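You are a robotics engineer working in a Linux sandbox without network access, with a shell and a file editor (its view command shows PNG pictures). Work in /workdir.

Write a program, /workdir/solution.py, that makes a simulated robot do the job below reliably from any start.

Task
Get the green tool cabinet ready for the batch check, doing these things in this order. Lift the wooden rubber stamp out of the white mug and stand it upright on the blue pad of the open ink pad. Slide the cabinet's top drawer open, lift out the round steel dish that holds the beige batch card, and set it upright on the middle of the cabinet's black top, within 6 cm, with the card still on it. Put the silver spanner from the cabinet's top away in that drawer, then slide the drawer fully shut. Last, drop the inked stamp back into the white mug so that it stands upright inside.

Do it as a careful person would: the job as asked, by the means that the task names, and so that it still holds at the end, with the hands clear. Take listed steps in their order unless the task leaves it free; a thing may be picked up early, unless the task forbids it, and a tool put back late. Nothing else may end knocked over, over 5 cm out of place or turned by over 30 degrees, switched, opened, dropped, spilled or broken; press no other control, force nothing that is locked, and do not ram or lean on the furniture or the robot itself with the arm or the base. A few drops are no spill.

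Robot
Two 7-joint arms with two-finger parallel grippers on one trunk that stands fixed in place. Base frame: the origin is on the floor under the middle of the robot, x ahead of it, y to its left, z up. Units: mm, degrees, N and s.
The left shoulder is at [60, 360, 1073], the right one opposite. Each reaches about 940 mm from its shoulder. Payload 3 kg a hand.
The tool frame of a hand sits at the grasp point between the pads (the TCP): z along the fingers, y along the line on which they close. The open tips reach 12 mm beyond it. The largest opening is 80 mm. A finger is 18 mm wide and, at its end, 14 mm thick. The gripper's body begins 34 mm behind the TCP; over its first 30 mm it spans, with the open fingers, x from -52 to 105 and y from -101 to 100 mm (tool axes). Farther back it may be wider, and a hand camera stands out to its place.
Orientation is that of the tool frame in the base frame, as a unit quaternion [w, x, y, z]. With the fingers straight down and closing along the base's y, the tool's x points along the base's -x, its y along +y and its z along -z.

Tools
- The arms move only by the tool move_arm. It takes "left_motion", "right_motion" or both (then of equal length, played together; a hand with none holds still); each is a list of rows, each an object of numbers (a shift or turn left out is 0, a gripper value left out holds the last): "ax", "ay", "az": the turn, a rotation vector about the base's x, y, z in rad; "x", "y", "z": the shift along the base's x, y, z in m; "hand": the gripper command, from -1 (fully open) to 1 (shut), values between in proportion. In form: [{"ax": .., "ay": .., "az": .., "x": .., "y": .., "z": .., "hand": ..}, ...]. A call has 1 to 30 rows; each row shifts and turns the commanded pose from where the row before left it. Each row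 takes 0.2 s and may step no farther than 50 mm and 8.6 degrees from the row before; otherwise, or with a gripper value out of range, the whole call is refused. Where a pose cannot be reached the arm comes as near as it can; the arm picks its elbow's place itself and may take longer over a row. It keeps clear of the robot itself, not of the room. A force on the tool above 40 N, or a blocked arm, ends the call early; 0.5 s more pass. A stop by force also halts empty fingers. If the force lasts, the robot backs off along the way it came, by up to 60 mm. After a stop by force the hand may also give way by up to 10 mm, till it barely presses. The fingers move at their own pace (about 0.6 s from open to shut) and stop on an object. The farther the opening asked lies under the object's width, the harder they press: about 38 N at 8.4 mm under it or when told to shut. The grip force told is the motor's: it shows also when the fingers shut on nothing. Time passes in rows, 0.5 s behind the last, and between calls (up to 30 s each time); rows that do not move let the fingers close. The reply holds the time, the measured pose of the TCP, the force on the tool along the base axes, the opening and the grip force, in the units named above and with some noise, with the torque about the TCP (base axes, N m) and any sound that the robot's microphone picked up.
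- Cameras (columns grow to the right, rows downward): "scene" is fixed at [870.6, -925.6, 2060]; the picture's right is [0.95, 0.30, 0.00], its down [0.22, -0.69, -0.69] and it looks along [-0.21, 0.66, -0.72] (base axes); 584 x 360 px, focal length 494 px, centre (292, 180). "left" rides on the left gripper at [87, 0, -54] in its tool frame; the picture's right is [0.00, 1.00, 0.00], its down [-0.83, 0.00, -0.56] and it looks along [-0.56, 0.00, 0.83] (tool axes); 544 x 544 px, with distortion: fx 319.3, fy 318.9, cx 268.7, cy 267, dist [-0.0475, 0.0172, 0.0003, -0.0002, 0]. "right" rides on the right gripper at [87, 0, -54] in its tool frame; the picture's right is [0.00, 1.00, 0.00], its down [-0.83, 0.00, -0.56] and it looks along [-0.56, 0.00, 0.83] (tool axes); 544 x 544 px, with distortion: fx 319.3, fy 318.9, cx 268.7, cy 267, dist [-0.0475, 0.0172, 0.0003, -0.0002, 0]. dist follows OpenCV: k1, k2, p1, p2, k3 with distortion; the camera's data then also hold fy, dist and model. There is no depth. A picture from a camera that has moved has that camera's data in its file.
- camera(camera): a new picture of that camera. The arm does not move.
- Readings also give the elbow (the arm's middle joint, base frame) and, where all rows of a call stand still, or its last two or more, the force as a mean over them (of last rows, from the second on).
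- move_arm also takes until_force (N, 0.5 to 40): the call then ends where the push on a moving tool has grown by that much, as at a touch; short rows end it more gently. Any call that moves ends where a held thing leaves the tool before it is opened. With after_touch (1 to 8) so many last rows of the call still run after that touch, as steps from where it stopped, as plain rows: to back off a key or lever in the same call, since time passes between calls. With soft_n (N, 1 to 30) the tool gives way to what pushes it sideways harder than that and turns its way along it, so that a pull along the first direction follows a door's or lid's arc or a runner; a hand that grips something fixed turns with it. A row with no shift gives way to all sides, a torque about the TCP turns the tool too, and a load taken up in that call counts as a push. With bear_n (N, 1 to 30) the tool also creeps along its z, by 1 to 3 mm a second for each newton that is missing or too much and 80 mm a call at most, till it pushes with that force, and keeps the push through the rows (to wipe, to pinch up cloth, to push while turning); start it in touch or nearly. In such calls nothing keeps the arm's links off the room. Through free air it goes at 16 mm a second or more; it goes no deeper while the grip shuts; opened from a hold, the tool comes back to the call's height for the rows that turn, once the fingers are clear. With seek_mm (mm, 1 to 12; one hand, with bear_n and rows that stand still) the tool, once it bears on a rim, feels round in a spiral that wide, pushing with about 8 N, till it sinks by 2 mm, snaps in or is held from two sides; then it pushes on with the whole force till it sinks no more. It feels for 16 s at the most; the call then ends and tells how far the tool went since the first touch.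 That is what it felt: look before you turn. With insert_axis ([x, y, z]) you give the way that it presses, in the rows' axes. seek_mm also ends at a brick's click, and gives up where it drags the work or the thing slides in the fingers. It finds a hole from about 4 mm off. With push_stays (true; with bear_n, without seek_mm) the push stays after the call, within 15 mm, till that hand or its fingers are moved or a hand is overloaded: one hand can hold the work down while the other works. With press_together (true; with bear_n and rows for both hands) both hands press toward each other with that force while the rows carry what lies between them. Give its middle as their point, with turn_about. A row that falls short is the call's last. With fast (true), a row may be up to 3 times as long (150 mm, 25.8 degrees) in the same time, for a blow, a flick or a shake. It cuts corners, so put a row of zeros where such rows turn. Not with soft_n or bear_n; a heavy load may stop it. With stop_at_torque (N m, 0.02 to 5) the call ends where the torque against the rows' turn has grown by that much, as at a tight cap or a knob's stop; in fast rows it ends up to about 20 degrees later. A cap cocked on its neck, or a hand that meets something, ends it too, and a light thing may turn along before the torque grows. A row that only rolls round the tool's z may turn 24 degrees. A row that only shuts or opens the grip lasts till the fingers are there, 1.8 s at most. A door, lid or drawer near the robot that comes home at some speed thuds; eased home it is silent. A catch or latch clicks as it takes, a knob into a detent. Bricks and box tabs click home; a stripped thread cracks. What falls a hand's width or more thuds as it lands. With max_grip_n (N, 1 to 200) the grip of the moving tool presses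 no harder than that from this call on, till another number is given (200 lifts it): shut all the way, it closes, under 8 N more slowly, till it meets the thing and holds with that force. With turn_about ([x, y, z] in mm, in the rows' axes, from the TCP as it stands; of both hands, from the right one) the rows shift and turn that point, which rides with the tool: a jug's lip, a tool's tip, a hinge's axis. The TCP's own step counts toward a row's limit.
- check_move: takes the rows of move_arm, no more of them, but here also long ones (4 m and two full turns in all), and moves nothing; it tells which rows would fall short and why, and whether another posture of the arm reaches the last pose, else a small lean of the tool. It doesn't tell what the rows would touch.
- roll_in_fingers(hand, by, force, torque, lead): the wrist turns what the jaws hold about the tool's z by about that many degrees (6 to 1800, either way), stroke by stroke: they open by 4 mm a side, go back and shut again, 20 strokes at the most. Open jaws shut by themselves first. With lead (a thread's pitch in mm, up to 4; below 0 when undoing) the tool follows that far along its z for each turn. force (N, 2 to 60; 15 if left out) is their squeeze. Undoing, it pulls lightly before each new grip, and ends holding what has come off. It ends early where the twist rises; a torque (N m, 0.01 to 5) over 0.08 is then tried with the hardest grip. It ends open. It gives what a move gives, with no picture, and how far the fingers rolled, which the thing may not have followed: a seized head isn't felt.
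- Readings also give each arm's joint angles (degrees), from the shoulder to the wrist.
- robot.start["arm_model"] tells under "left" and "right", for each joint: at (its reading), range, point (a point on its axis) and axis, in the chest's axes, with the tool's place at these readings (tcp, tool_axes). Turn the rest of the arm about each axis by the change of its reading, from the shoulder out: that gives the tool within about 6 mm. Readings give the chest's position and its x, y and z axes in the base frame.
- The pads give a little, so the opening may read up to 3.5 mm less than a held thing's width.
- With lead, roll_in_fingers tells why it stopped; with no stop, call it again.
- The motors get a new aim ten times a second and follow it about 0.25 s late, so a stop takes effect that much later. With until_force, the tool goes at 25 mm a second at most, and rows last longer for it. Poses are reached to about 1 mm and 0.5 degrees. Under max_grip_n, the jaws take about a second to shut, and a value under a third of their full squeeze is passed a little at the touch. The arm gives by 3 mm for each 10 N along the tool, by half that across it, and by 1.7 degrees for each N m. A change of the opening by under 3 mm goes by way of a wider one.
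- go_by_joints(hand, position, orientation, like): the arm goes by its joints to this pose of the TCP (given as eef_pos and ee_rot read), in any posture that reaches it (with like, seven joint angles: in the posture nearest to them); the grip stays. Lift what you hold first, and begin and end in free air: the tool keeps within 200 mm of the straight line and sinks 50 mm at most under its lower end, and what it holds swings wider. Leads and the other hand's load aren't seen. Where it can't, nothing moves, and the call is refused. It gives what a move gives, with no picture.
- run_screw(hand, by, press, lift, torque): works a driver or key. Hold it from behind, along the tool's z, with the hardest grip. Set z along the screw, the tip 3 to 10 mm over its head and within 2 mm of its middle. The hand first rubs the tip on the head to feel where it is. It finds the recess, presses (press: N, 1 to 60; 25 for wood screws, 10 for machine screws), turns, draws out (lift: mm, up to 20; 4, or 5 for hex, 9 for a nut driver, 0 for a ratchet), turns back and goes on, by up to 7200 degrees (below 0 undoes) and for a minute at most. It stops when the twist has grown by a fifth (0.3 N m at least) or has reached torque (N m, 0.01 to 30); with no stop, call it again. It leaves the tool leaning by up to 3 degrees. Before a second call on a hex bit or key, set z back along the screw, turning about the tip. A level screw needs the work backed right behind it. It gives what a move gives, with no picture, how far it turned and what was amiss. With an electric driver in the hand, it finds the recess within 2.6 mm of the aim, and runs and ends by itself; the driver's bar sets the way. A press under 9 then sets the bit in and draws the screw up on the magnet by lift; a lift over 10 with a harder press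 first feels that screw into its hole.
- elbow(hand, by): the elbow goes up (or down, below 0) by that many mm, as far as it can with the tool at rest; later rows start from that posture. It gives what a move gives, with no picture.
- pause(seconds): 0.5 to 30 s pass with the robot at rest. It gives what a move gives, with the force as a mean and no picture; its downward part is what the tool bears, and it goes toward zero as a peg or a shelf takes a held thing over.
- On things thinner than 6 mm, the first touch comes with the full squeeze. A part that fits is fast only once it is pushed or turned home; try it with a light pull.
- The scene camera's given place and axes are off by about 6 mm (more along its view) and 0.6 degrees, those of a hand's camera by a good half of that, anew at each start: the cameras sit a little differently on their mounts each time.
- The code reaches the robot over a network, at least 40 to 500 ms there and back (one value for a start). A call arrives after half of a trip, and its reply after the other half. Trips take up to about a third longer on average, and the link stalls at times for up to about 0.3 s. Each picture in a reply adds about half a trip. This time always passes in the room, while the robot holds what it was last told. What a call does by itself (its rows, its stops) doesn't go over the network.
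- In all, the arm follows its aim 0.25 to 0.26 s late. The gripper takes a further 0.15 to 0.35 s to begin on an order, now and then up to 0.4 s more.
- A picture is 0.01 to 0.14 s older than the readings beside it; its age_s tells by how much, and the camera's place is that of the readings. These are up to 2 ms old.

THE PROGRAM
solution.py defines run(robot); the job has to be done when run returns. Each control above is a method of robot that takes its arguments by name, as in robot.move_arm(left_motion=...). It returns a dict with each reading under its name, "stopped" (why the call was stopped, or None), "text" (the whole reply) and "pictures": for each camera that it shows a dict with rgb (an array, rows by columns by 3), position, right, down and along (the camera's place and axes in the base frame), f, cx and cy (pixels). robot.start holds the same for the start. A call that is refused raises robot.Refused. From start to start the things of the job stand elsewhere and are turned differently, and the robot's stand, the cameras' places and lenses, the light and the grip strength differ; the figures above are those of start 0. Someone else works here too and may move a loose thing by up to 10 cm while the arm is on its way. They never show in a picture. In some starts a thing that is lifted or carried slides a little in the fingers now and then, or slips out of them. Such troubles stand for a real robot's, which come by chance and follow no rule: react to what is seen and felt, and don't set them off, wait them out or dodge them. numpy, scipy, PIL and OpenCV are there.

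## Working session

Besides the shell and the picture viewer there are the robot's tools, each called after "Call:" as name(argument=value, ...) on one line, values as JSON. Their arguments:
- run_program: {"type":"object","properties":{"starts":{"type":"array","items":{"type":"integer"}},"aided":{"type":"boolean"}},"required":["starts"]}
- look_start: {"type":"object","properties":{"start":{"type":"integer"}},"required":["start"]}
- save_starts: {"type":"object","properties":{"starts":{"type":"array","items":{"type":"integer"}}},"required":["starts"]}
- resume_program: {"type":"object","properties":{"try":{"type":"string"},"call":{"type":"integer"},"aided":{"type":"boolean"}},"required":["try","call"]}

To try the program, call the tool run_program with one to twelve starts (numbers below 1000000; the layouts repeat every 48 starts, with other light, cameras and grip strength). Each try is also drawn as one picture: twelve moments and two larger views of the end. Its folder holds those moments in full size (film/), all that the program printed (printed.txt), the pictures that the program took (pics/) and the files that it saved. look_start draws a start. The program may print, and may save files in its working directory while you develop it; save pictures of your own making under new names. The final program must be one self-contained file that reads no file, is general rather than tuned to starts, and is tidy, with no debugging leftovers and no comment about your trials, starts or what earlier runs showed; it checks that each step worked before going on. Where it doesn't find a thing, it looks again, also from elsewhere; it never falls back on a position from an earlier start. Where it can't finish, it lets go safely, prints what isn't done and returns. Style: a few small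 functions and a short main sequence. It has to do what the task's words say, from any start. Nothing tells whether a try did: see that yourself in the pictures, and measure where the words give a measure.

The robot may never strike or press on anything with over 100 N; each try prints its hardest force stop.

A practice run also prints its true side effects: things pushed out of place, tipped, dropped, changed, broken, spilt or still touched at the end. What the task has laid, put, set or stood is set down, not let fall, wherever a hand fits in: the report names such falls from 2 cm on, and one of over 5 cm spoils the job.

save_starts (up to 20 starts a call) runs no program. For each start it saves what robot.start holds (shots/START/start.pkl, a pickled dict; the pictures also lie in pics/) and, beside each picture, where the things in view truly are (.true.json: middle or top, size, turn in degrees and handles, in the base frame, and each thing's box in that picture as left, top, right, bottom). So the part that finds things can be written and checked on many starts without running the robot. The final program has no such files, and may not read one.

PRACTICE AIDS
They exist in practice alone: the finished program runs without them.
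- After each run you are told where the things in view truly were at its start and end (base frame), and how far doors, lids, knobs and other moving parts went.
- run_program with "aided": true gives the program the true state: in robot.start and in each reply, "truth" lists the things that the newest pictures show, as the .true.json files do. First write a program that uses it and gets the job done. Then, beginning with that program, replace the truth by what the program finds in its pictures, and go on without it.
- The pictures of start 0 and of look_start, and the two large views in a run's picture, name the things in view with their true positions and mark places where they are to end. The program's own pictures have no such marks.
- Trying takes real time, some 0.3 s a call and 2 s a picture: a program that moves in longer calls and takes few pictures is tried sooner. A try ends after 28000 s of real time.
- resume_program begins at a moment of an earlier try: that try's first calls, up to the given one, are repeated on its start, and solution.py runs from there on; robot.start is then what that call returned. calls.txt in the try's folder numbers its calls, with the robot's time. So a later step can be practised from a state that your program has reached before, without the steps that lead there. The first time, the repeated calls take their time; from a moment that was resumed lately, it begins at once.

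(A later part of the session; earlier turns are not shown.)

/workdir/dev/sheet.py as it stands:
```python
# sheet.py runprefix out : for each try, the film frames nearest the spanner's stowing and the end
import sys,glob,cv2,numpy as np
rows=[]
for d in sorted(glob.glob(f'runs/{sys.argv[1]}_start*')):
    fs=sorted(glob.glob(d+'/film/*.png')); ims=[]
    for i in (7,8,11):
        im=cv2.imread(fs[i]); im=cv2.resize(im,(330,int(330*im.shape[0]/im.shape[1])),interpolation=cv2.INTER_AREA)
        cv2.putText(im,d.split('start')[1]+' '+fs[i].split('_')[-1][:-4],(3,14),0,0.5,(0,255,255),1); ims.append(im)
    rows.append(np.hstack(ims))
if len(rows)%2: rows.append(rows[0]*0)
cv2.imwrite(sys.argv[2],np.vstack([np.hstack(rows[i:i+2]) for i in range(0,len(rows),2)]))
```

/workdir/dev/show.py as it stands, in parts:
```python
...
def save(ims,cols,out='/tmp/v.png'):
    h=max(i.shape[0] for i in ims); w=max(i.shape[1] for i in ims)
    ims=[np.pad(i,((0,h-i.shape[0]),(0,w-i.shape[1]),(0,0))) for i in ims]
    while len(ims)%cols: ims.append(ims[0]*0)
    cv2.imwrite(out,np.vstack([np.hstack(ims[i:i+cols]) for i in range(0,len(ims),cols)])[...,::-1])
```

Call:
run_program(starts=[614,615,616,617,618,619,620,621,622,623,624,625])

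```text
start 614: the program ran to its end; ended at 351 s after 159 calls; force stops 0; side effects: none; picture: runs/080_start614/film.png
truly, at the start (base frame, mm): rubber stamp middle [750.0, -204.0, 1003.0], turned 0.0 degrees; ink pad top [785.0, 169.0, 974.0], turned -132.0 degrees; top tool cabinet drawer middle [719.0, -50.0, 872.0], slid to 0.0 (shut 0.0, open 375.0); tool cabinet top top [818.0, -50.0, 960.0], turned -90.0 degrees; spanner middle [627.0, -8.0, 964.0], turned -100.0 degrees; enamel mug middle [765.0, -204.0, 1000.0], turned 0.0 degrees; ink pad middle [812.0, 145.0, 968.0], turned -132.0 degrees
truly, at the end (base frame, mm): rubber stamp middle [749.0, -206.0, 1003.0], turned 0.0 degrees; ink pad top [786.0, 170.0, 974.0], turned -133.0 degrees; top tool cabinet drawer middle [719.0, -50.0, 872.0], slid to -0.0 (shut 0.0, open 375.0); steel parts dish middle [815.0, -50.0, 977.0], turned -140.0 degrees; tool cabinet top top [818.0, -50.0, 960.0], turned -90.0 degrees; enamel mug middle [765.0, -205.0, 1000.0], turned 0.0 degrees
truly, parts that move: top tool cabinet drawer slides from 0 (shut) to 375 (open) mm: 0 at the start, 0 to 365.8 on the way, -0 at the end; second tool cabinet drawer slides from 0 (shut) to 375 (open) mm: 0 at the start, 0 to 0 on the way, 0 at the end; third tool cabinet drawer slides from 0 (shut) to 375 (open) mm: 0 at the start, 0 to 0 on the way, 0 at the end; fourth tool cabinet drawer slides from 0 (shut) to 375 (open) mm: 0 at the start, 0 to 0 on the way, 0 at the end

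start 615: the program ran to its end; ended at 278 s after 118 calls; force stops 0; side effects: none; picture: runs/080_start615/film.png
truly, at the start (base frame, mm): rubber stamp middle [800.0, -250.0, 1003.0], turned 0.0 degrees; ink pad top [740.0, 94.0, 974.0], turned 21.0 degrees; top tool cabinet drawer middle [769.0, -100.0, 872.0], slid to 0.0 (shut 0.0, open 375.0); tool cabinet top top [868.0, -100.0, 960.0], turned -90.0 degrees; spanner middle [753.0, -77.0, 964.0], turned -73.0 degrees; enamel mug middle [815.0, -250.0, 1000.0], turned 0.0 degrees; ink pad middle [727.0, 128.0, 968.0], turned 21.0 degrees
truly, at the end (base frame, mm): rubber stamp middle [802.0, -251.0, 1003.0], turned 0.0 degrees; ink pad top [740.0, 94.0, 974.0], turned 21.0 degrees; top tool cabinet drawer middle [769.0, -100.0, 872.0], slid to -0.0 (shut 0.0, open 375.0); steel parts dish middle [868.0, -104.0, 977.0], turned 38.0 degrees; tool cabinet top top [868.0, -100.0, 960.0], turned -90.0 degrees; spanner middle [832.0, -102.0, 856.0], turned 1.0 degrees; enamel mug middle [816.0, -249.0, 1000.0], turned 0.0 degrees
truly, parts that move: top tool cabinet drawer slides from 0 (shut) to 375 (open) mm: 0 at the start, 0 to 364.2 on the way, -0 at the end; second tool cabinet drawer slides from 0 (shut) to 375 (open) mm: 0 at the start, 0 to 0 on the way, 0 at the end; third tool cabinet drawer slides from 0 (shut) to 375 (open) mm: 0 at the start, 0 to 0 on the way, 0 at the end; fourth tool cabinet drawer slides from 0 (shut) to 375 (open) mm: 0 at the start, 0 to 0 on the way, 0 at the end

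start 616: the program ran to its end; ended at 426 s after 217 calls; force stops 0; side effects: none; picture: runs/080_start616/film.png
truly, at the start (base frame, mm): rubber stamp middle [955.0, -177.0, 1003.0], turned 45.0 degrees; ink pad top [876.0, 141.0, 974.0], turned 49.0 degrees; top tool cabinet drawer middle [756.0, -93.0, 872.0], slid to 0.0 (shut 0.0, open 375.0); tool cabinet top top [826.0, -23.0, 960.0], turned -45.0 degrees; spanner middle [600.0, 15.0, 964.0], turned 21.0 degrees; enamel mug middle [965.0, -166.0, 1000.0], turned 45.0 degrees
truly, at the end (base frame, mm): rubber stamp middle [951.0, -177.0, 1003.0], turned -29.0 degrees; ink pad top [876.0, 141.0, 974.0], turned 49.0 degrees; top tool cabinet drawer middle [756.0, -93.0, 872.0], slid to -0.0 (shut 0.0, open 375.0); steel parts dish middle [824.0, -26.0, 977.0], turned 52.0 degrees; tool cabinet top top [826.0, -23.0, 960.0], turned -45.0 degrees; enamel mug middle [964.0, -168.0, 1000.0], turned 45.0 degrees
truly, parts that move: top tool cabinet drawer slides from 0 (shut) to 375 (open) mm: 0 at the start, 0 to 363.8 on the way, -0 at the end; second tool cabinet drawer slides from 0 (shut) to 375 (open) mm: 0 at the start, 0 to 0 on the way, 0 at the end; third tool cabinet drawer slides from 0 (shut) to 375 (open) mm: 0 at the start, 0 to 0 on the way, 0 at the end; fourth tool cabinet drawer slides from 0 (shut) to 375 (open) mm: 0 at the start, 0 to 0 on the way, 0 at the end

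start 617: the program ran to its end; ended at 238 s after 110 calls; force stops 0; side effects: none; picture: runs/080_start617/film.png
truly, at the start (base frame, mm): rubber stamp middle [718.0, 293.0, 1003.0], turned 45.0 degrees; ink pad top [621.0, 671.0, 974.0], turned 69.0 degrees; top tool cabinet drawer middle [579.0, 438.0, 872.0], slid to 0.0 (shut 0.0, open 375.0); tool cabinet top top [649.0, 508.0, 960.0], turned -45.0 degrees; spanner middle [575.0, 394.0, 964.0], turned 128.0 degrees; enamel mug middle [728.0, 304.0, 1000.0], turned 45.0 degrees
truly, at the end (base frame, mm): rubber stamp middle [620.0, 670.0, 1013.0], turned 69.0 degrees; ink pad top [621.0, 671.0, 974.0], turned 69.0 degrees; top tool cabinet drawer middle [460.0, 318.0, 872.0], slid to 169.4 (shut 0.0, open 375.0); tool cabinet top top [649.0, 508.0, 960.0], turned -45.0 degrees; spanner middle [575.0, 394.0, 964.0], turned 128.0 degrees; enamel mug middle [728.0, 304.0, 1000.0], turned 45.0 degrees; ink pad middle [587.0, 684.0, 968.0], turned 69.0 degrees
truly, parts that move: top tool cabinet drawer slides from 0 (shut) to 375 (open) mm: 0 at the start, 0 to 169.4 on the way, 169.4 at the end; second tool cabinet drawer slides from 0 (shut) to 375 (open) mm: 0 at the start, 0 to 0 on the way, 0 at the end; third tool cabinet drawer slides from 0 (shut) to 375 (open) mm: 0 at the start, 0 to 0 on the way, 0 at the end; fourth tool cabinet drawer slides from 0 (shut) to 375 (open) mm: 0 at the start, 0 to 0 on the way, 0 at the end
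Stopped: I can't find the dish. Not done: set the dish on the middle of the top; put the spanner in the drawer; shut the drawer; put the stamp back in the mug

start 618: the program ran to its end; ended at 339 s after 164 calls; force stops 0; side effects: none; picture: runs/080_start618/film.png
truly, at the start (base frame, mm): rubber stamp middle [750.0, -264.0, 1003.0], turned 0.0 degrees; ink pad top [939.0, 101.0, 974.0], turned 120.0 degrees; top tool cabinet drawer middle [719.0, -100.0, 872.0], slid to 0.0 (shut 0.0, open 375.0); tool cabinet top top [818.0, -100.0, 960.0], turned -90.0 degrees; spanner middle [712.0, -68.0, 964.0], turned 102.0 degrees; enamel mug middle [765.0, -264.0, 1000.0], turned 0.0 degrees
truly, at the end (base frame, mm): rubber stamp middle [750.0, -264.0, 1003.0], turned -1.0 degrees; ink pad top [939.0, 101.0, 974.0], turned 120.0 degrees; top tool cabinet drawer middle [719.0, -100.0, 872.0], slid to -0.0 (shut 0.0, open 375.0); steel parts dish middle [819.0, -100.0, 977.0], turned -78.0 degrees; tool cabinet top top [818.0, -100.0, 960.0], turned -90.0 degrees; enamel mug middle [765.0, -264.0, 1000.0], turned 0.0 degrees
truly, parts that move: top tool cabinet drawer slides from 0 (shut) to 375 (open) mm: 0 at the start, 0 to 364.5 on the way, -0 at the end; second tool cabinet drawer slides from 0 (shut) to 375 (open) mm: 0 at the start, 0 to 0 on the way, 0 at the end; third tool cabinet drawer slides from 0 (shut) to 375 (open) mm: 0 at the start, 0 to 0 on the way, 0 at the end; fourth tool cabinet drawer slides from 0 (shut) to 375 (open) mm: 0 at the start, 0 to 0 on the way, 0 at the end

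start 619: the program ran to its end; ended at 352 s after 178 calls; force stops 0; side effects: none; picture: runs/080_start619/film.png
truly, at the start (base frame, mm): rubber stamp middle [699.0, -300.0, 1003.0], turned 0.0 degrees; ink pad top [776.0, 39.0, 974.0], turned 1.0 degrees; top tool cabinet drawer middle [719.0, -100.0, 872.0], slid to 0.0 (shut 0.0, open 375.0); tool cabinet top top [818.0, -100.0, 960.0], turned -90.0 degrees; spanner middle [653.0, -100.0, 964.0], turned 81.0 degrees; enamel mug middle [714.0, -300.0, 1000.0], turned 0.0 degrees; ink pad middle [775.0, 75.0, 968.0], turned 1.0 degrees
truly, at the end (base frame, mm): rubber stamp middle [701.0, -307.0, 1003.0], turned -76.0 degrees; top tool cabinet drawer middle [719.0, -100.0, 872.0], slid to -0.0 (shut 0.0, open 375.0); steel parts dish middle [816.0, -101.0, 977.0], turned -3.0 degrees; tool cabinet top top [818.0, -100.0, 960.0], turned -90.0 degrees; spanner middle [781.0, -100.0, 856.0], turned 1.0 degrees; enamel mug middle [715.0, -304.0, 1000.0], turned 0.0 degrees
truly, parts that move: top tool cabinet drawer slides from 0 (shut) to 375 (open) mm: 0 at the start, 0 to 364.7 on the way, -0 at the end; second tool cabinet drawer slides from 0 (shut) to 375 (open) mm: 0 at the start, 0 to 0 on the way, 0 at the end; third tool cabinet drawer slides from 0 (shut) to 375 (open) mm: 0 at the start, 0 to 0 on the way, 0 at the end; fourth tool cabinet drawer slides from 0 (shut) to 375 (open) mm: 0 at the start, 0 to 0 on the way, 0 at the end

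start 620: the program ran to its end; ended at 330 s after 158 calls; force stops 0; side effects: none; picture: runs/080_start620/film.png
truly, at the start (base frame, mm): rubber stamp middle [800.0, -151.0, 1003.0], turned 0.0 degrees; ink pad top [728.0, 230.0, 974.0], turned -76.0 degrees; top tool cabinet drawer middle [769.0, 0.0, 872.0], slid to 0.0 (shut 0.0, open 375.0); tool cabinet top top [868.0, 0.0, 960.0], turned -90.0 degrees; spanner middle [708.0, -48.0, 964.0], turned -77.0 degrees; enamel mug middle [815.0, -151.0, 1000.0], turned 0.0 degrees
truly, at the end (base frame, mm): rubber stamp middle [797.0, -149.0, 1003.0], turned 0.0 degrees; ink pad top [728.0, 230.0, 974.0], turned -76.0 degrees; top tool cabinet drawer middle [769.0, 0.0, 872.0], slid to -0.0 (shut 0.0, open 375.0); steel parts dish middle [868.0, -1.0, 977.0], turned -176.0 degrees; tool cabinet top top [868.0, 0.0, 960.0], turned -90.0 degrees; enamel mug middle [815.0, -151.0, 1000.0], turned 0.0 degrees; rubber mallet middle [420.0, -778.0, 929.0], turned 85.0 degrees
truly, parts that move: top tool cabinet drawer slides from 0 (shut) to 375 (open) mm: 0 at the start, 0 to 364.6 on the way, -0 at the end; second tool cabinet drawer slides from 0 (shut) to 375 (open) mm: 0 at the start, 0 to 0 on the way, 0 at the end; third tool cabinet drawer slides from 0 (shut) to 375 (open) mm: 0 at the start, 0 to 0 on the way, 0 at the end; fourth tool cabinet drawer slides from 0 (shut) to 375 (open) mm: 0 at the start, 0 to 0 on the way, 0 at the end

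start 621: the program ran to its end; ended at 340 s after 167 calls; force stops 0; side effects: none; picture: runs/080_start621/film.png
truly, at the start (base frame, mm): rubber stamp middle [750.0, -251.0, 1003.0], turned 0.0 degrees; ink pad top [798.0, 188.0, 974.0], turned 171.0 degrees; top tool cabinet drawer middle [719.0, -100.0, 872.0], slid to 0.0 (shut 0.0, open 375.0); tool cabinet top top [818.0, -100.0, 960.0], turned -90.0 degrees; spanner middle [674.0, -44.0, 964.0], turned 50.0 degrees; enamel mug middle [765.0, -251.0, 1000.0], turned 0.0 degrees
truly, at the end (base frame, mm): rubber stamp middle [749.0, -250.0, 1003.0], turned 1.0 degrees; ink pad top [798.0, 189.0, 974.0], turned 171.0 degrees; top tool cabinet drawer middle [719.0, -100.0, 872.0], slid to -0.0 (shut 0.0, open 375.0); steel parts dish middle [816.0, -100.0, 977.0], turned 178.0 degrees; tool cabinet top top [818.0, -100.0, 960.0], turned -90.0 degrees; enamel mug middle [765.0, -251.0, 1000.0], turned 0.0 degrees
truly, parts that move: top tool cabinet drawer slides from 0 (shut) to 375 (open) mm: 0 at the start, 0 to 364.6 on the way, -0 at the end; second tool cabinet drawer slides from 0 (shut) to 375 (open) mm: 0 at the start, 0 to 0 on the way, 0 at the end; third tool cabinet drawer slides from 0 (shut) to 375 (open) mm: 0 at the start, 0 to 0 on the way, 0 at the end; fourth tool cabinet drawer slides from 0 (shut) to 375 (open) mm: 0 at the start, 0 to 0 on the way, 0 at the end

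start 622: the program ran to its end; ended at 329 s after 158 calls; force stops 0; side effects: none; picture: runs/080_start622/film.png
truly, at the start (base frame, mm): rubber stamp middle [750.0, -191.0, 1003.0], turned 0.0 degrees; ink pad top [883.0, 212.0, 974.0], turned 97.0 degrees; top tool cabinet drawer middle [719.0, -50.0, 872.0], slid to 0.0 (shut 0.0, open 375.0); tool cabinet top top [818.0, -50.0, 960.0], turned -90.0 degrees; spanner middle [713.0, 65.0, 964.0], turned 16.0 degrees; enamel mug middle [765.0, -191.0, 1000.0], turned 0.0 degrees; ink pad middle [847.0, 208.0, 968.0], turned 97.0 degrees
truly, at the end (base frame, mm): rubber stamp middle [751.0, -191.0, 1003.0], turned 3.0 degrees; ink pad top [883.0, 212.0, 974.0], turned 97.0 degrees; top tool cabinet drawer middle [719.0, -50.0, 872.0], slid to -0.0 (shut 0.0, open 375.0); steel parts dish middle [816.0, -45.0, 977.0], turned -116.0 degrees; tool cabinet top top [818.0, -50.0, 960.0], turned -90.0 degrees; enamel mug middle [765.0, -191.0, 1000.0], turned 0.0 degrees
truly, parts that move: top tool cabinet drawer slides from 0 (shut) to 375 (open) mm: 0 at the start, 0 to 367.5 on the way, -0 at the end; second tool cabinet drawer slides from 0 (shut) to 375 (open) mm: 0 at the start, 0 to 0 on the way, 0 at the end; third tool cabinet drawer slides from 0 (shut) to 375 (open) mm: 0 at the start, 0 to 0 on the way, 0 at the end; fourth tool cabinet drawer slides from 0 (shut) to 375 (open) mm: 0 at the start, 0 to 0 on the way, 0 at the end

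start 623: the program ran to its end; ended at 309 s after 141 calls; force stops 0; side effects: none; picture: runs/080_start623/film.png
truly, at the start (base frame, mm): rubber stamp middle [733.0, 450.0, 1003.0], turned 45.0 degrees; ink pad top [454.0, 728.0, 974.0], turned -113.0 degrees; top tool cabinet drawer middle [544.0, 544.0, 872.0], slid to 0.0 (shut 0.0, open 375.0); tool cabinet top top [614.0, 614.0, 960.0], turned -45.0 degrees; spanner middle [557.0, 456.0, 964.0], turned -2.0 degrees; enamel mug middle [743.0, 460.0, 1000.0], turned 45.0 degrees
truly, at the end (base frame, mm): rubber stamp middle [731.0, 448.0, 1003.0], turned 39.0 degrees; ink pad top [454.0, 728.0, 974.0], turned -113.0 degrees; top tool cabinet drawer middle [544.0, 544.0, 872.0], slid to -0.0 (shut 0.0, open 375.0); steel parts dish middle [621.0, 608.0, 977.0], turned 126.0 degrees; tool cabinet top top [614.0, 614.0, 960.0], turned -45.0 degrees; enamel mug middle [743.0, 460.0, 1000.0], turned 45.0 degrees; batch card middle [621.0, 608.0, 974.0], turned 126.0 degrees; ink pad middle [487.0, 714.0, 968.0], turned -113.0 degrees; green sole unit middle [423.0, -635.0, 921.0], turned 135.0 degrees
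truly, parts that move: top tool cabinet drawer slides from 0 (shut) to 375 (open) mm: 0 at the start, 0 to 218.8 on the way, -0 at the end; second tool cabinet drawer slides from 0 (shut) to 375 (open) mm: 0 at the start, 0 to 0 on the way, 0 at the end; third tool cabinet drawer slides from 0 (shut) to 375 (open) mm: 0 at the start, 0 to 0 on the way, 0 at the end; fourth tool cabinet drawer slides from 0 (shut) to 375 (open) mm: 0 at the start, 0 to 0 on the way, 0 at the end

start 624: the program ran to its end; ended at 441 s after 210 calls; force stops 0; side effects: none; picture: runs/080_start624/film.png
truly, at the start (base frame, mm): rubber stamp middle [875.0, -45.0, 1003.0], turned 45.0 degrees; ink pad top [627.0, 349.0, 974.0], turned -160.0 degrees; top tool cabinet drawer middle [685.0, 49.0, 872.0], slid to 0.0 (shut 0.0, open 375.0); tool cabinet top top [755.0, 119.0, 960.0], turned -45.0 degrees; spanner middle [742.0, -94.0, 964.0], turned -62.0 degrees; enamel mug middle [885.0, -34.0, 1000.0], turned 45.0 degrees; ink pad middle [639.0, 315.0, 968.0], turned -160.0 degrees
truly, at the end (base frame, mm): rubber stamp middle [873.0, -43.0, 1003.0], turned -32.0 degrees; ink pad top [627.0, 349.0, 974.0], turned -160.0 degrees; top tool cabinet drawer middle [685.0, 49.0, 872.0], slid to -0.0 (shut 0.0, open 375.0); steel parts dish middle [755.0, 120.0, 977.0], turned 104.0 degrees; tool cabinet top top [755.0, 119.0, 960.0], turned -45.0 degrees; enamel mug middle [884.0, -35.0, 1000.0], turned 45.0 degrees
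truly, parts that move: top tool cabinet drawer slides from 0 (shut) to 375 (open) mm: 0 at the start, 0 to 363.6 on the way, -0 at the end; second tool cabinet drawer slides from 0 (shut) to 375 (open) mm: 0 at the start, 0 to 0 on the way, 0 at the end; third tool cabinet drawer slides from 0 (shut) to 375 (open) mm: 0 at the start, 0 to 0 on the way, 0 at the end; fourth tool cabinet drawer slides from 0 (shut) to 375 (open) mm: 0 at the start, 0 to 0 on the way, 0 at the end

start 625: the program ran to its end; ended at 591 s after 255 calls; force stops 0; side effects: none; picture: runs/080_start625/film.png
truly, at the start (base frame, mm): rubber stamp middle [790.0, -300.0, 1003.0], turned 0.0 degrees; ink pad top [916.0, 38.0, 974.0], turned -76.0 degrees; top tool cabinet drawer middle [719.0, -100.0, 872.0], slid to 0.0 (shut 0.0, open 375.0); tool cabinet top top [818.0, -100.0, 960.0], turned -90.0 degrees; spanner middle [723.0, 41.0, 964.0], turned -11.0 degrees; enamel mug middle [805.0, -300.0, 1000.0], turned 0.0 degrees
truly, at the end (base frame, mm): rubber stamp middle [788.0, -293.0, 1003.0], turned 0.0 degrees; top tool cabinet drawer middle [719.0, -100.0, 872.0], slid to -0.0 (shut 0.0, open 375.0); steel parts dish middle [813.0, -99.0, 977.0], turned 58.0 degrees; tool cabinet top top [818.0, -100.0, 960.0], turned -90.0 degrees; enamel mug middle [803.0, -292.0, 1000.0], turned 2.0 degrees
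truly, parts that move: top tool cabinet drawer slides from 0 (shut) to 375 (open) mm: 0 at the start, 0 to 366.7 on the way, -0 at the end; second tool cabinet drawer slides from 0 (shut) to 375 (open) mm: 0 at the start, 0 to 0 on the way, 0 at the end; third tool cabinet drawer slides from 0 (shut) to 375 (open) mm: 0 at the start, 0 to 0 on the way, 0 at the end; fourth tool cabinet drawer slides from 0 (shut) to 375 (open) mm: 0 at the start, 0 to 0 on the way, 0 at the end
```

```bash
cd /workdir; for s in 614 615 616 617 618 619 620 621 622 623 624 625; do echo "$s: $(cat runs/080_start$s/printed.txt)"; done; python dev/sheet.py 080 /tmp/s.png
```

```text
614: 
615: 
616: 
617: Stopped: I can't find the dish. Not done: set the dish on the middle of the top; put the spanner in the drawer; shut the drawer; put the stamp back in the mug
618: 
619: 
620: 
621: 
622: 
623: 
624: 
625: 
```

View /tmp/s.png

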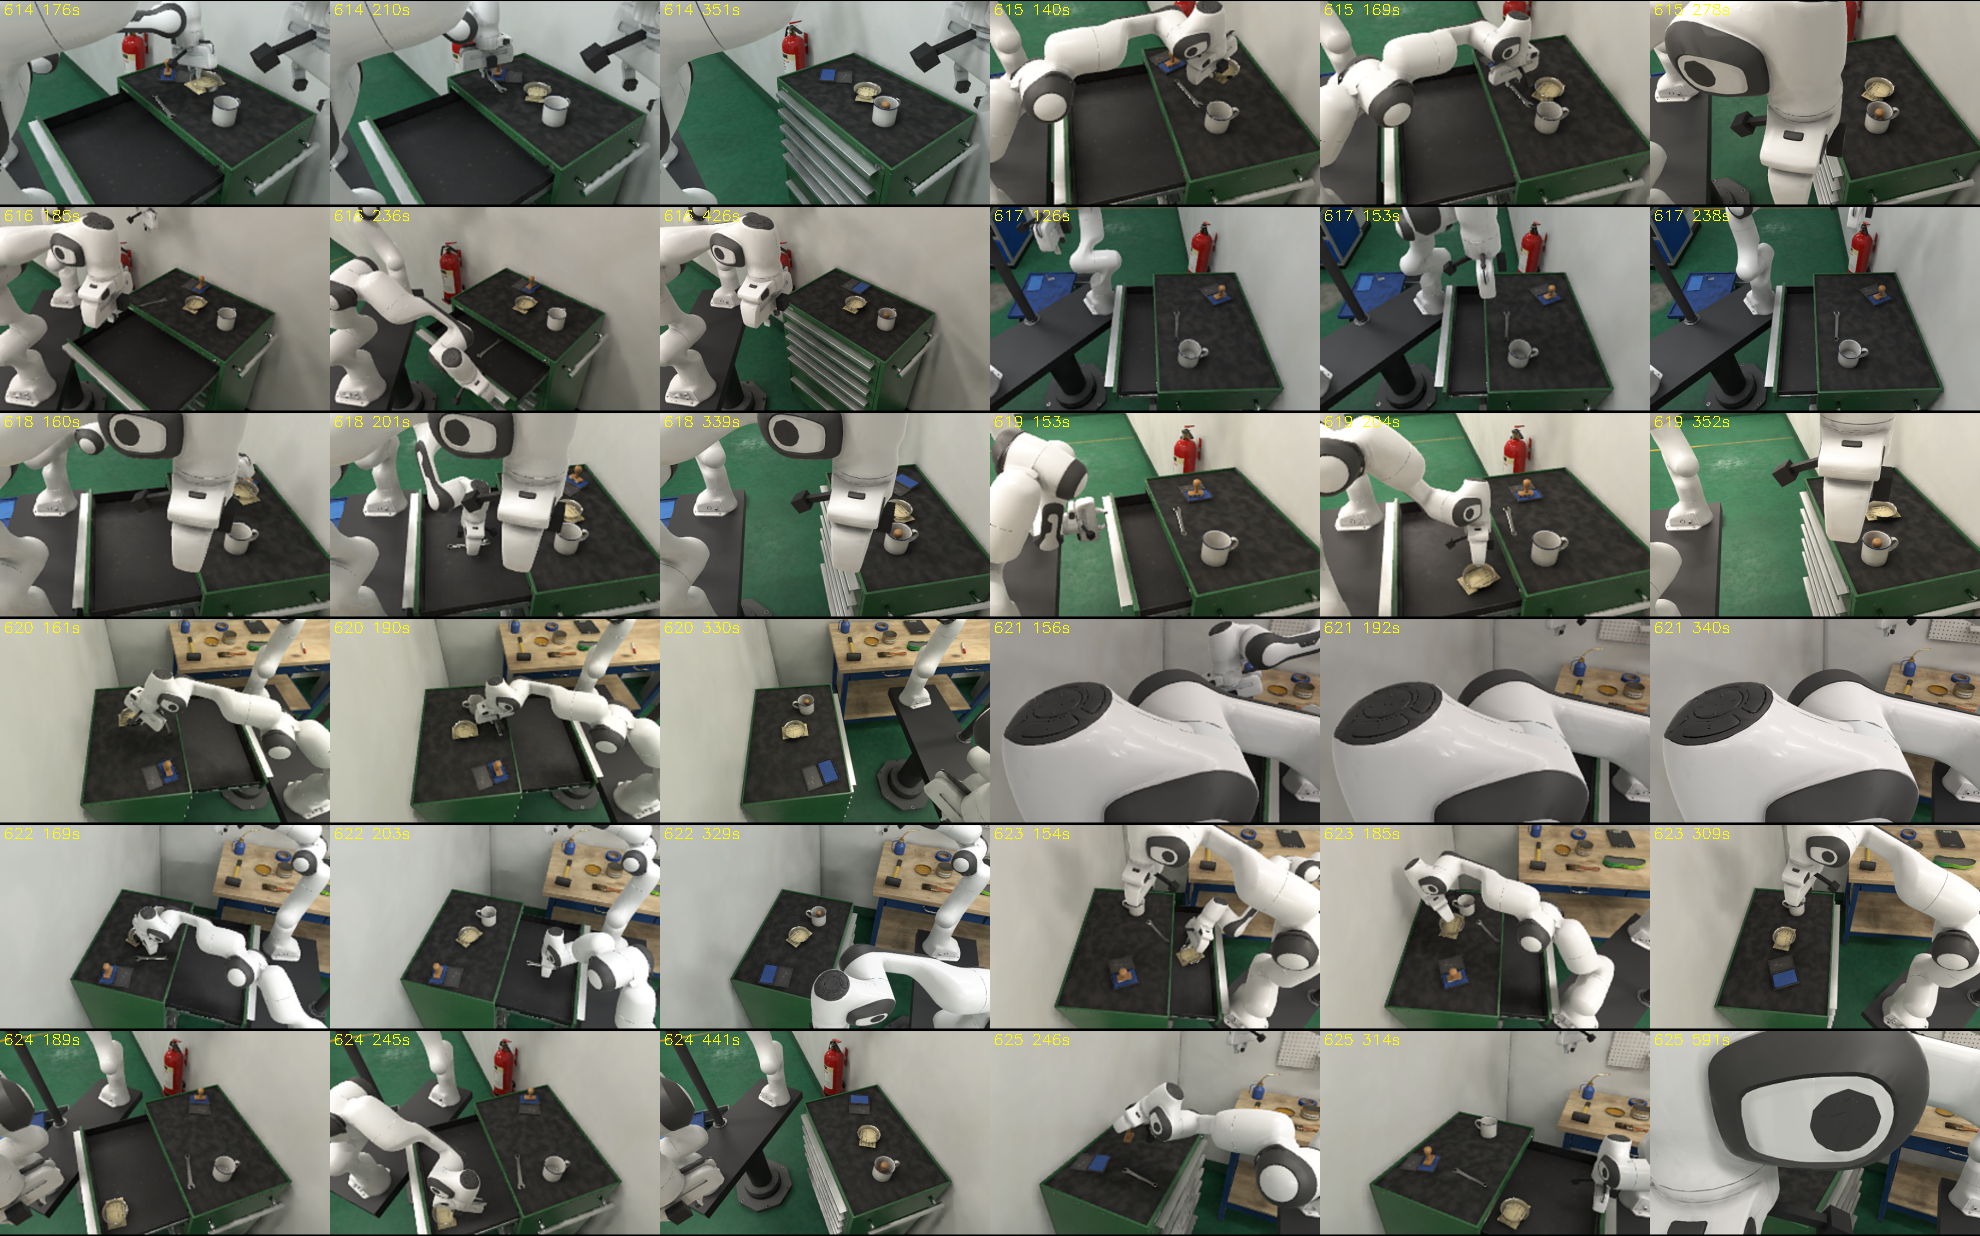

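```bash
cd /workdir; cat dev/own.py; python dev/own.py 080_start621 /tmp/o1.png; python dev/own.py 080_start625 /tmp/o2.png; python -c "
from PIL import Image
a,b=Image.open('/tmp/o1.png'),Image.open('/tmp/o2.png')
print(a.size,b.size)
w=max(a.width,b.width); im=Image.new('RGB',(w,a.height+b.height+10)); im.paste(a,(0,0)); im.paste(b,(0,a.height+10)); im.save('/tmp/o.png')"
```

```text
# own.py run out : all of a try's own hand pictures, small
import sys,glob,cv2,numpy as np
ims=[]
for f in sorted(glob.glob(f'runs/{sys.argv[1]}/pics/*.png'))[3:]:
    im=cv2.resize(cv2.imread(f)[:400],(190,140),interpolation=cv2.INTER_AREA); cv2.putText(im,f.split('/')[-1][:5],(2,12),0,0.45,(0,255,255),1); ims.append(im)
while len(ims)%10: ims.append(ims[0]*0)
cv2.imwrite(sys.argv[2],np.vstack([np.hstack(ims[i:i+10]) for i in range(0,len(ims),10)]))
(1900, 560) (1900, 700)
```

View /tmp/o.png

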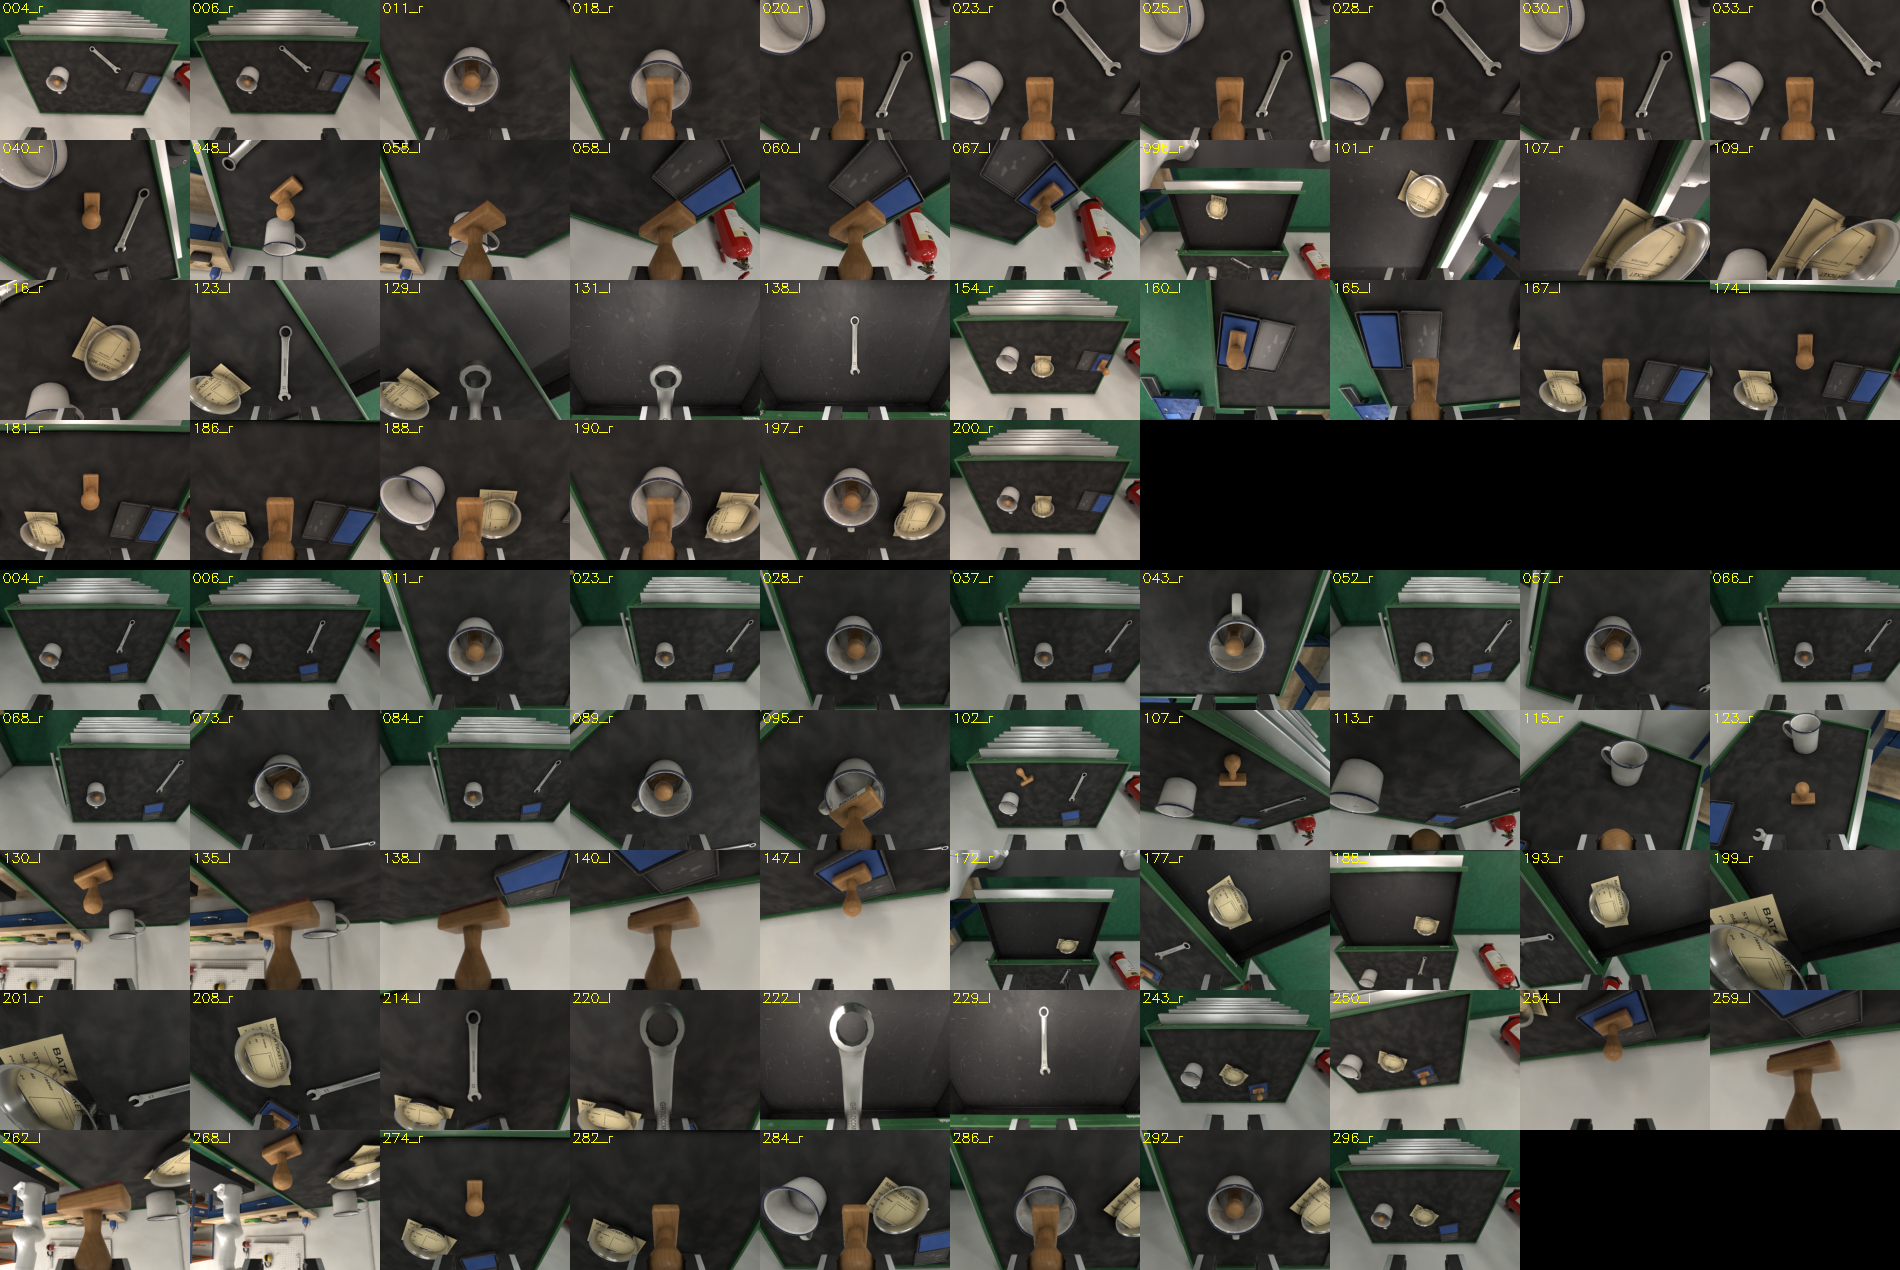

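```bash
cd /workdir; ls runs/080_start625; head -c 9000 runs/080_start625/calls.txt
```

```text
calls.txt
film
film.png
pics
printed.txt
solution.py
1 3.3 s go_by_joints
2 5.3 s go_by_joints
3 5.7 s camera
4 7.6 s go_by_joints
5 8.0 s camera
6 16.6 s move_arm
7 18.6 s go_by_joints
8 20.1 s move_arm
9 20.5 s camera
10 23.1 s move_arm
11 25.8 s move_arm
12 27.2 s move_arm
13 29.5 s move_arm
14 31.0 s move_arm
15 32.1 s move_arm
16 33.6 s move_arm
17 36.2 s go_by_joints
18 36.5 s camera
19 44.3 s move_arm
20 46.8 s go_by_joints
21 48.2 s move_arm
22 48.6 s camera
23 51.3 s move_arm
24 53.1 s move_arm
25 55.0 s move_arm
26 56.4 s move_arm
27 58.0 s move_arm
28 60.4 s go_by_joints
29 60.8 s camera
30 68.5 s move_arm
31 73.9 s go_by_joints
32 75.4 s move_arm
33 75.8 s camera
34 78.6 s move_arm
35 80.5 s move_arm
36 82.2 s move_arm
37 83.5 s move_arm
38 85.0 s move_arm
39 90.4 s go_by_joints
40 90.8 s camera
41 98.4 s move_arm
42 100.9 s go_by_joints
43 102.3 s move_arm
44 102.7 s camera
45 105.3 s move_arm
46 107.3 s move_arm
47 109.0 s move_arm
48 110.4 s move_arm
49 112.0 s move_arm
50 114.5 s go_by_joints
51 114.9 s camera
52 117.4 s go_by_joints
53 117.7 s camera
54 125.7 s move_arm
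55 128.3 s go_by_joints
56 129.7 s move_arm
57 130.1 s camera
58 132.7 s move_arm
59 135.5 s move_arm
60 137.0 s move_arm
61 139.3 s move_arm
62 140.8 s move_arm
63 141.8 s move_arm
64 143.3 s move_arm
65 145.9 s go_by_joints
66 146.3 s camera
67 154.1 s move_arm
68 156.7 s go_by_joints
69 158.2 s move_arm
70 158.5 s camera
71 161.1 s move_arm
72 163.8 s move_arm
73 165.3 s move_arm
74 167.6 s move_arm
75 168.0 s camera
76 173.1 s move_arm
77 174.6 s move_arm
78 175.6 s move_arm
79 177.1 s move_arm
80 179.6 s go_by_joints
81 180.0 s camera
82 184.5 s move_arm
83 187.2 s go_by_joints
84 188.5 s move_arm
85 188.8 s camera
86 193.2 s move_arm
87 195.8 s move_arm
88 197.3 s move_arm
89 200.0 s move_arm
90 200.4 s camera
91 205.9 s move_arm
92 206.3 s camera
93 208.8 s move_arm
94 214.3 s move_arm
95 215.6 s move_arm
96 217.1 s move_arm
97 218.6 s move_arm
98 219.0 s camera
99 221.6 s move_arm
100 224.6 s go_by_joints
101 226.2 s move_arm
102 229.3 s go_by_joints
103 230.6 s move_arm
104 231.0 s camera
105 234.6 s move_arm
106 237.3 s move_arm
107 238.8 s move_arm
108 241.1 s move_arm
109 241.5 s camera
110 245.8 s move_arm
111 246.2 s camera
112 249.0 s move_arm
113 249.4 s camera
114 251.6 s move_arm
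115 256.6 s move_arm
116 258.1 s move_arm
117 259.6 s move_arm
118 261.7 s move_arm
119 262.1 s camera
120 264.6 s move_arm
121 267.5 s go_by_joints
122 267.9 s check_move
123 270.1 s move_arm
124 275.6 s move_arm
125 278.7 s move_arm
126 280.9 s move_arm
127 283.8 s move_arm
128 285.7 s move_arm
129 288.3 s move_arm
130 289.8 s move_arm
131 293.5 s go_by_joints
132 295.4 s move_arm
133 298.7 s move_arm
134 301.6 s move_arm
135 308.5 s move_arm
136 313.6 s move_arm
137 315.9 s move_arm
138 317.6 s move_arm
139 321.5 s go_by_joints
140 325.2 s go_by_joints
141 325.6 s camera
142 329.6 s move_arm
143 332.2 s go_by_joints
144 333.8 s move_arm
145 334.2 s camera
146 338.0 s move_arm
147 340.7 s move_arm
148 342.2 s move_arm
149 345.2 s move_arm
150 346.5 s move_arm
151 348.2 s move_arm
152 349.7 s move_arm
153 353.0 s go_by_joints
154 356.3 s go_by_joints
155 356.7 s camera
156 362.9 s go_by_joints
157 364.6 s move_arm
158 368.3 s go_by_joints
159 369.8 s move_arm
160 370.2 s camera
161 373.9 s move_arm
162 376.6 s move_arm
163 378.5 s move_arm
164 381.9 s move_arm
165 382.4 s camera
166 386.4 s move_arm
167 386.8 s camera
168 388.5 s move_arm
169 394.5 s move_arm
170 395.9 s move_arm
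171 397.8 s move_arm
172 399.1 s move_arm
173 399.5 s camera
174 404.6 s move_arm
175 407.5 s go_by_joints
176 409.0 s move_arm
177 411.5 s go_by_joints
178 413.2 s move_arm
179 413.6 s camera
180 416.3 s move_arm
181 419.0 s move_arm
182 420.5 s move_arm
183 423.0 s move_arm
184 423.3 s camera
185 427.1 s move_arm
186 427.5 s camera
187 430.0 s move_arm
188 436.1 s move_arm
189 437.6 s move_arm
190 440.5 s move_arm
191 441.6 s move_arm
192 442.0 s camera
193 444.1 s move_arm
194 448.5 s go_by_joints
195 450.0 s move_arm
196 453.1 s move_arm
197 455.9 s move_arm
198 462.9 s move_arm
199 469.8 s move_arm
200 475.9 s move_arm
201 478.2 s move_arm
202 479.9 s move_arm
203 484.0 s go_by_joints
204 486.8 s go_by_joints
205 487.1 s camera
206 493.6 s go_by_joints
207 495.0 s move_arm
208 495.8 s check_move
209 498.6 s go_by_joints
210 499.0 s camera
211 504.2 s move_arm
212 506.7 s go_by_joints
213 508.1 s move_arm
214 508.5 s camera
215 512.2 s move_arm
216 514.9 s move_arm
217 516.5 s move_arm
218 518.7 s move_arm
219 519.1 s camera
220 524.4 s move_arm
221 524.8 s camera
222 527.1 s move_arm
223 532.6 s move_arm
224 534.5 s move_arm
225 536.0 s move_arm
226 537.3 s move_arm
227 537.7 s camera
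228 540.7 s move_arm
229 544.1 s go_by_joints
230 545.6 s move_arm
231 548.3 s go_by_joints
232 549.8 s move_arm
233 550.2 s camera
234 552.8 s move_arm
235 555.5 s move_arm
236 556.8 s move_arm
237 558.3 s move_arm
238 559.8 s move_arm
239 562.1 s move_arm
240 562.4 s camera
241 566.3 s move_arm
242 566.7 s camera
243 569.5 s move_arm
244 569.8 s camera
245 572.1 s move_arm
246 576.7 s move_arm
247 578.5 s move_arm
248 580.0 s move_arm
249 581.1 s move_arm
250 581.5 s camera
251 583.7 s move_arm
252 585.8 s go_by_joints
253 586.2 s camera
254 590.5 s go_by_joints
```

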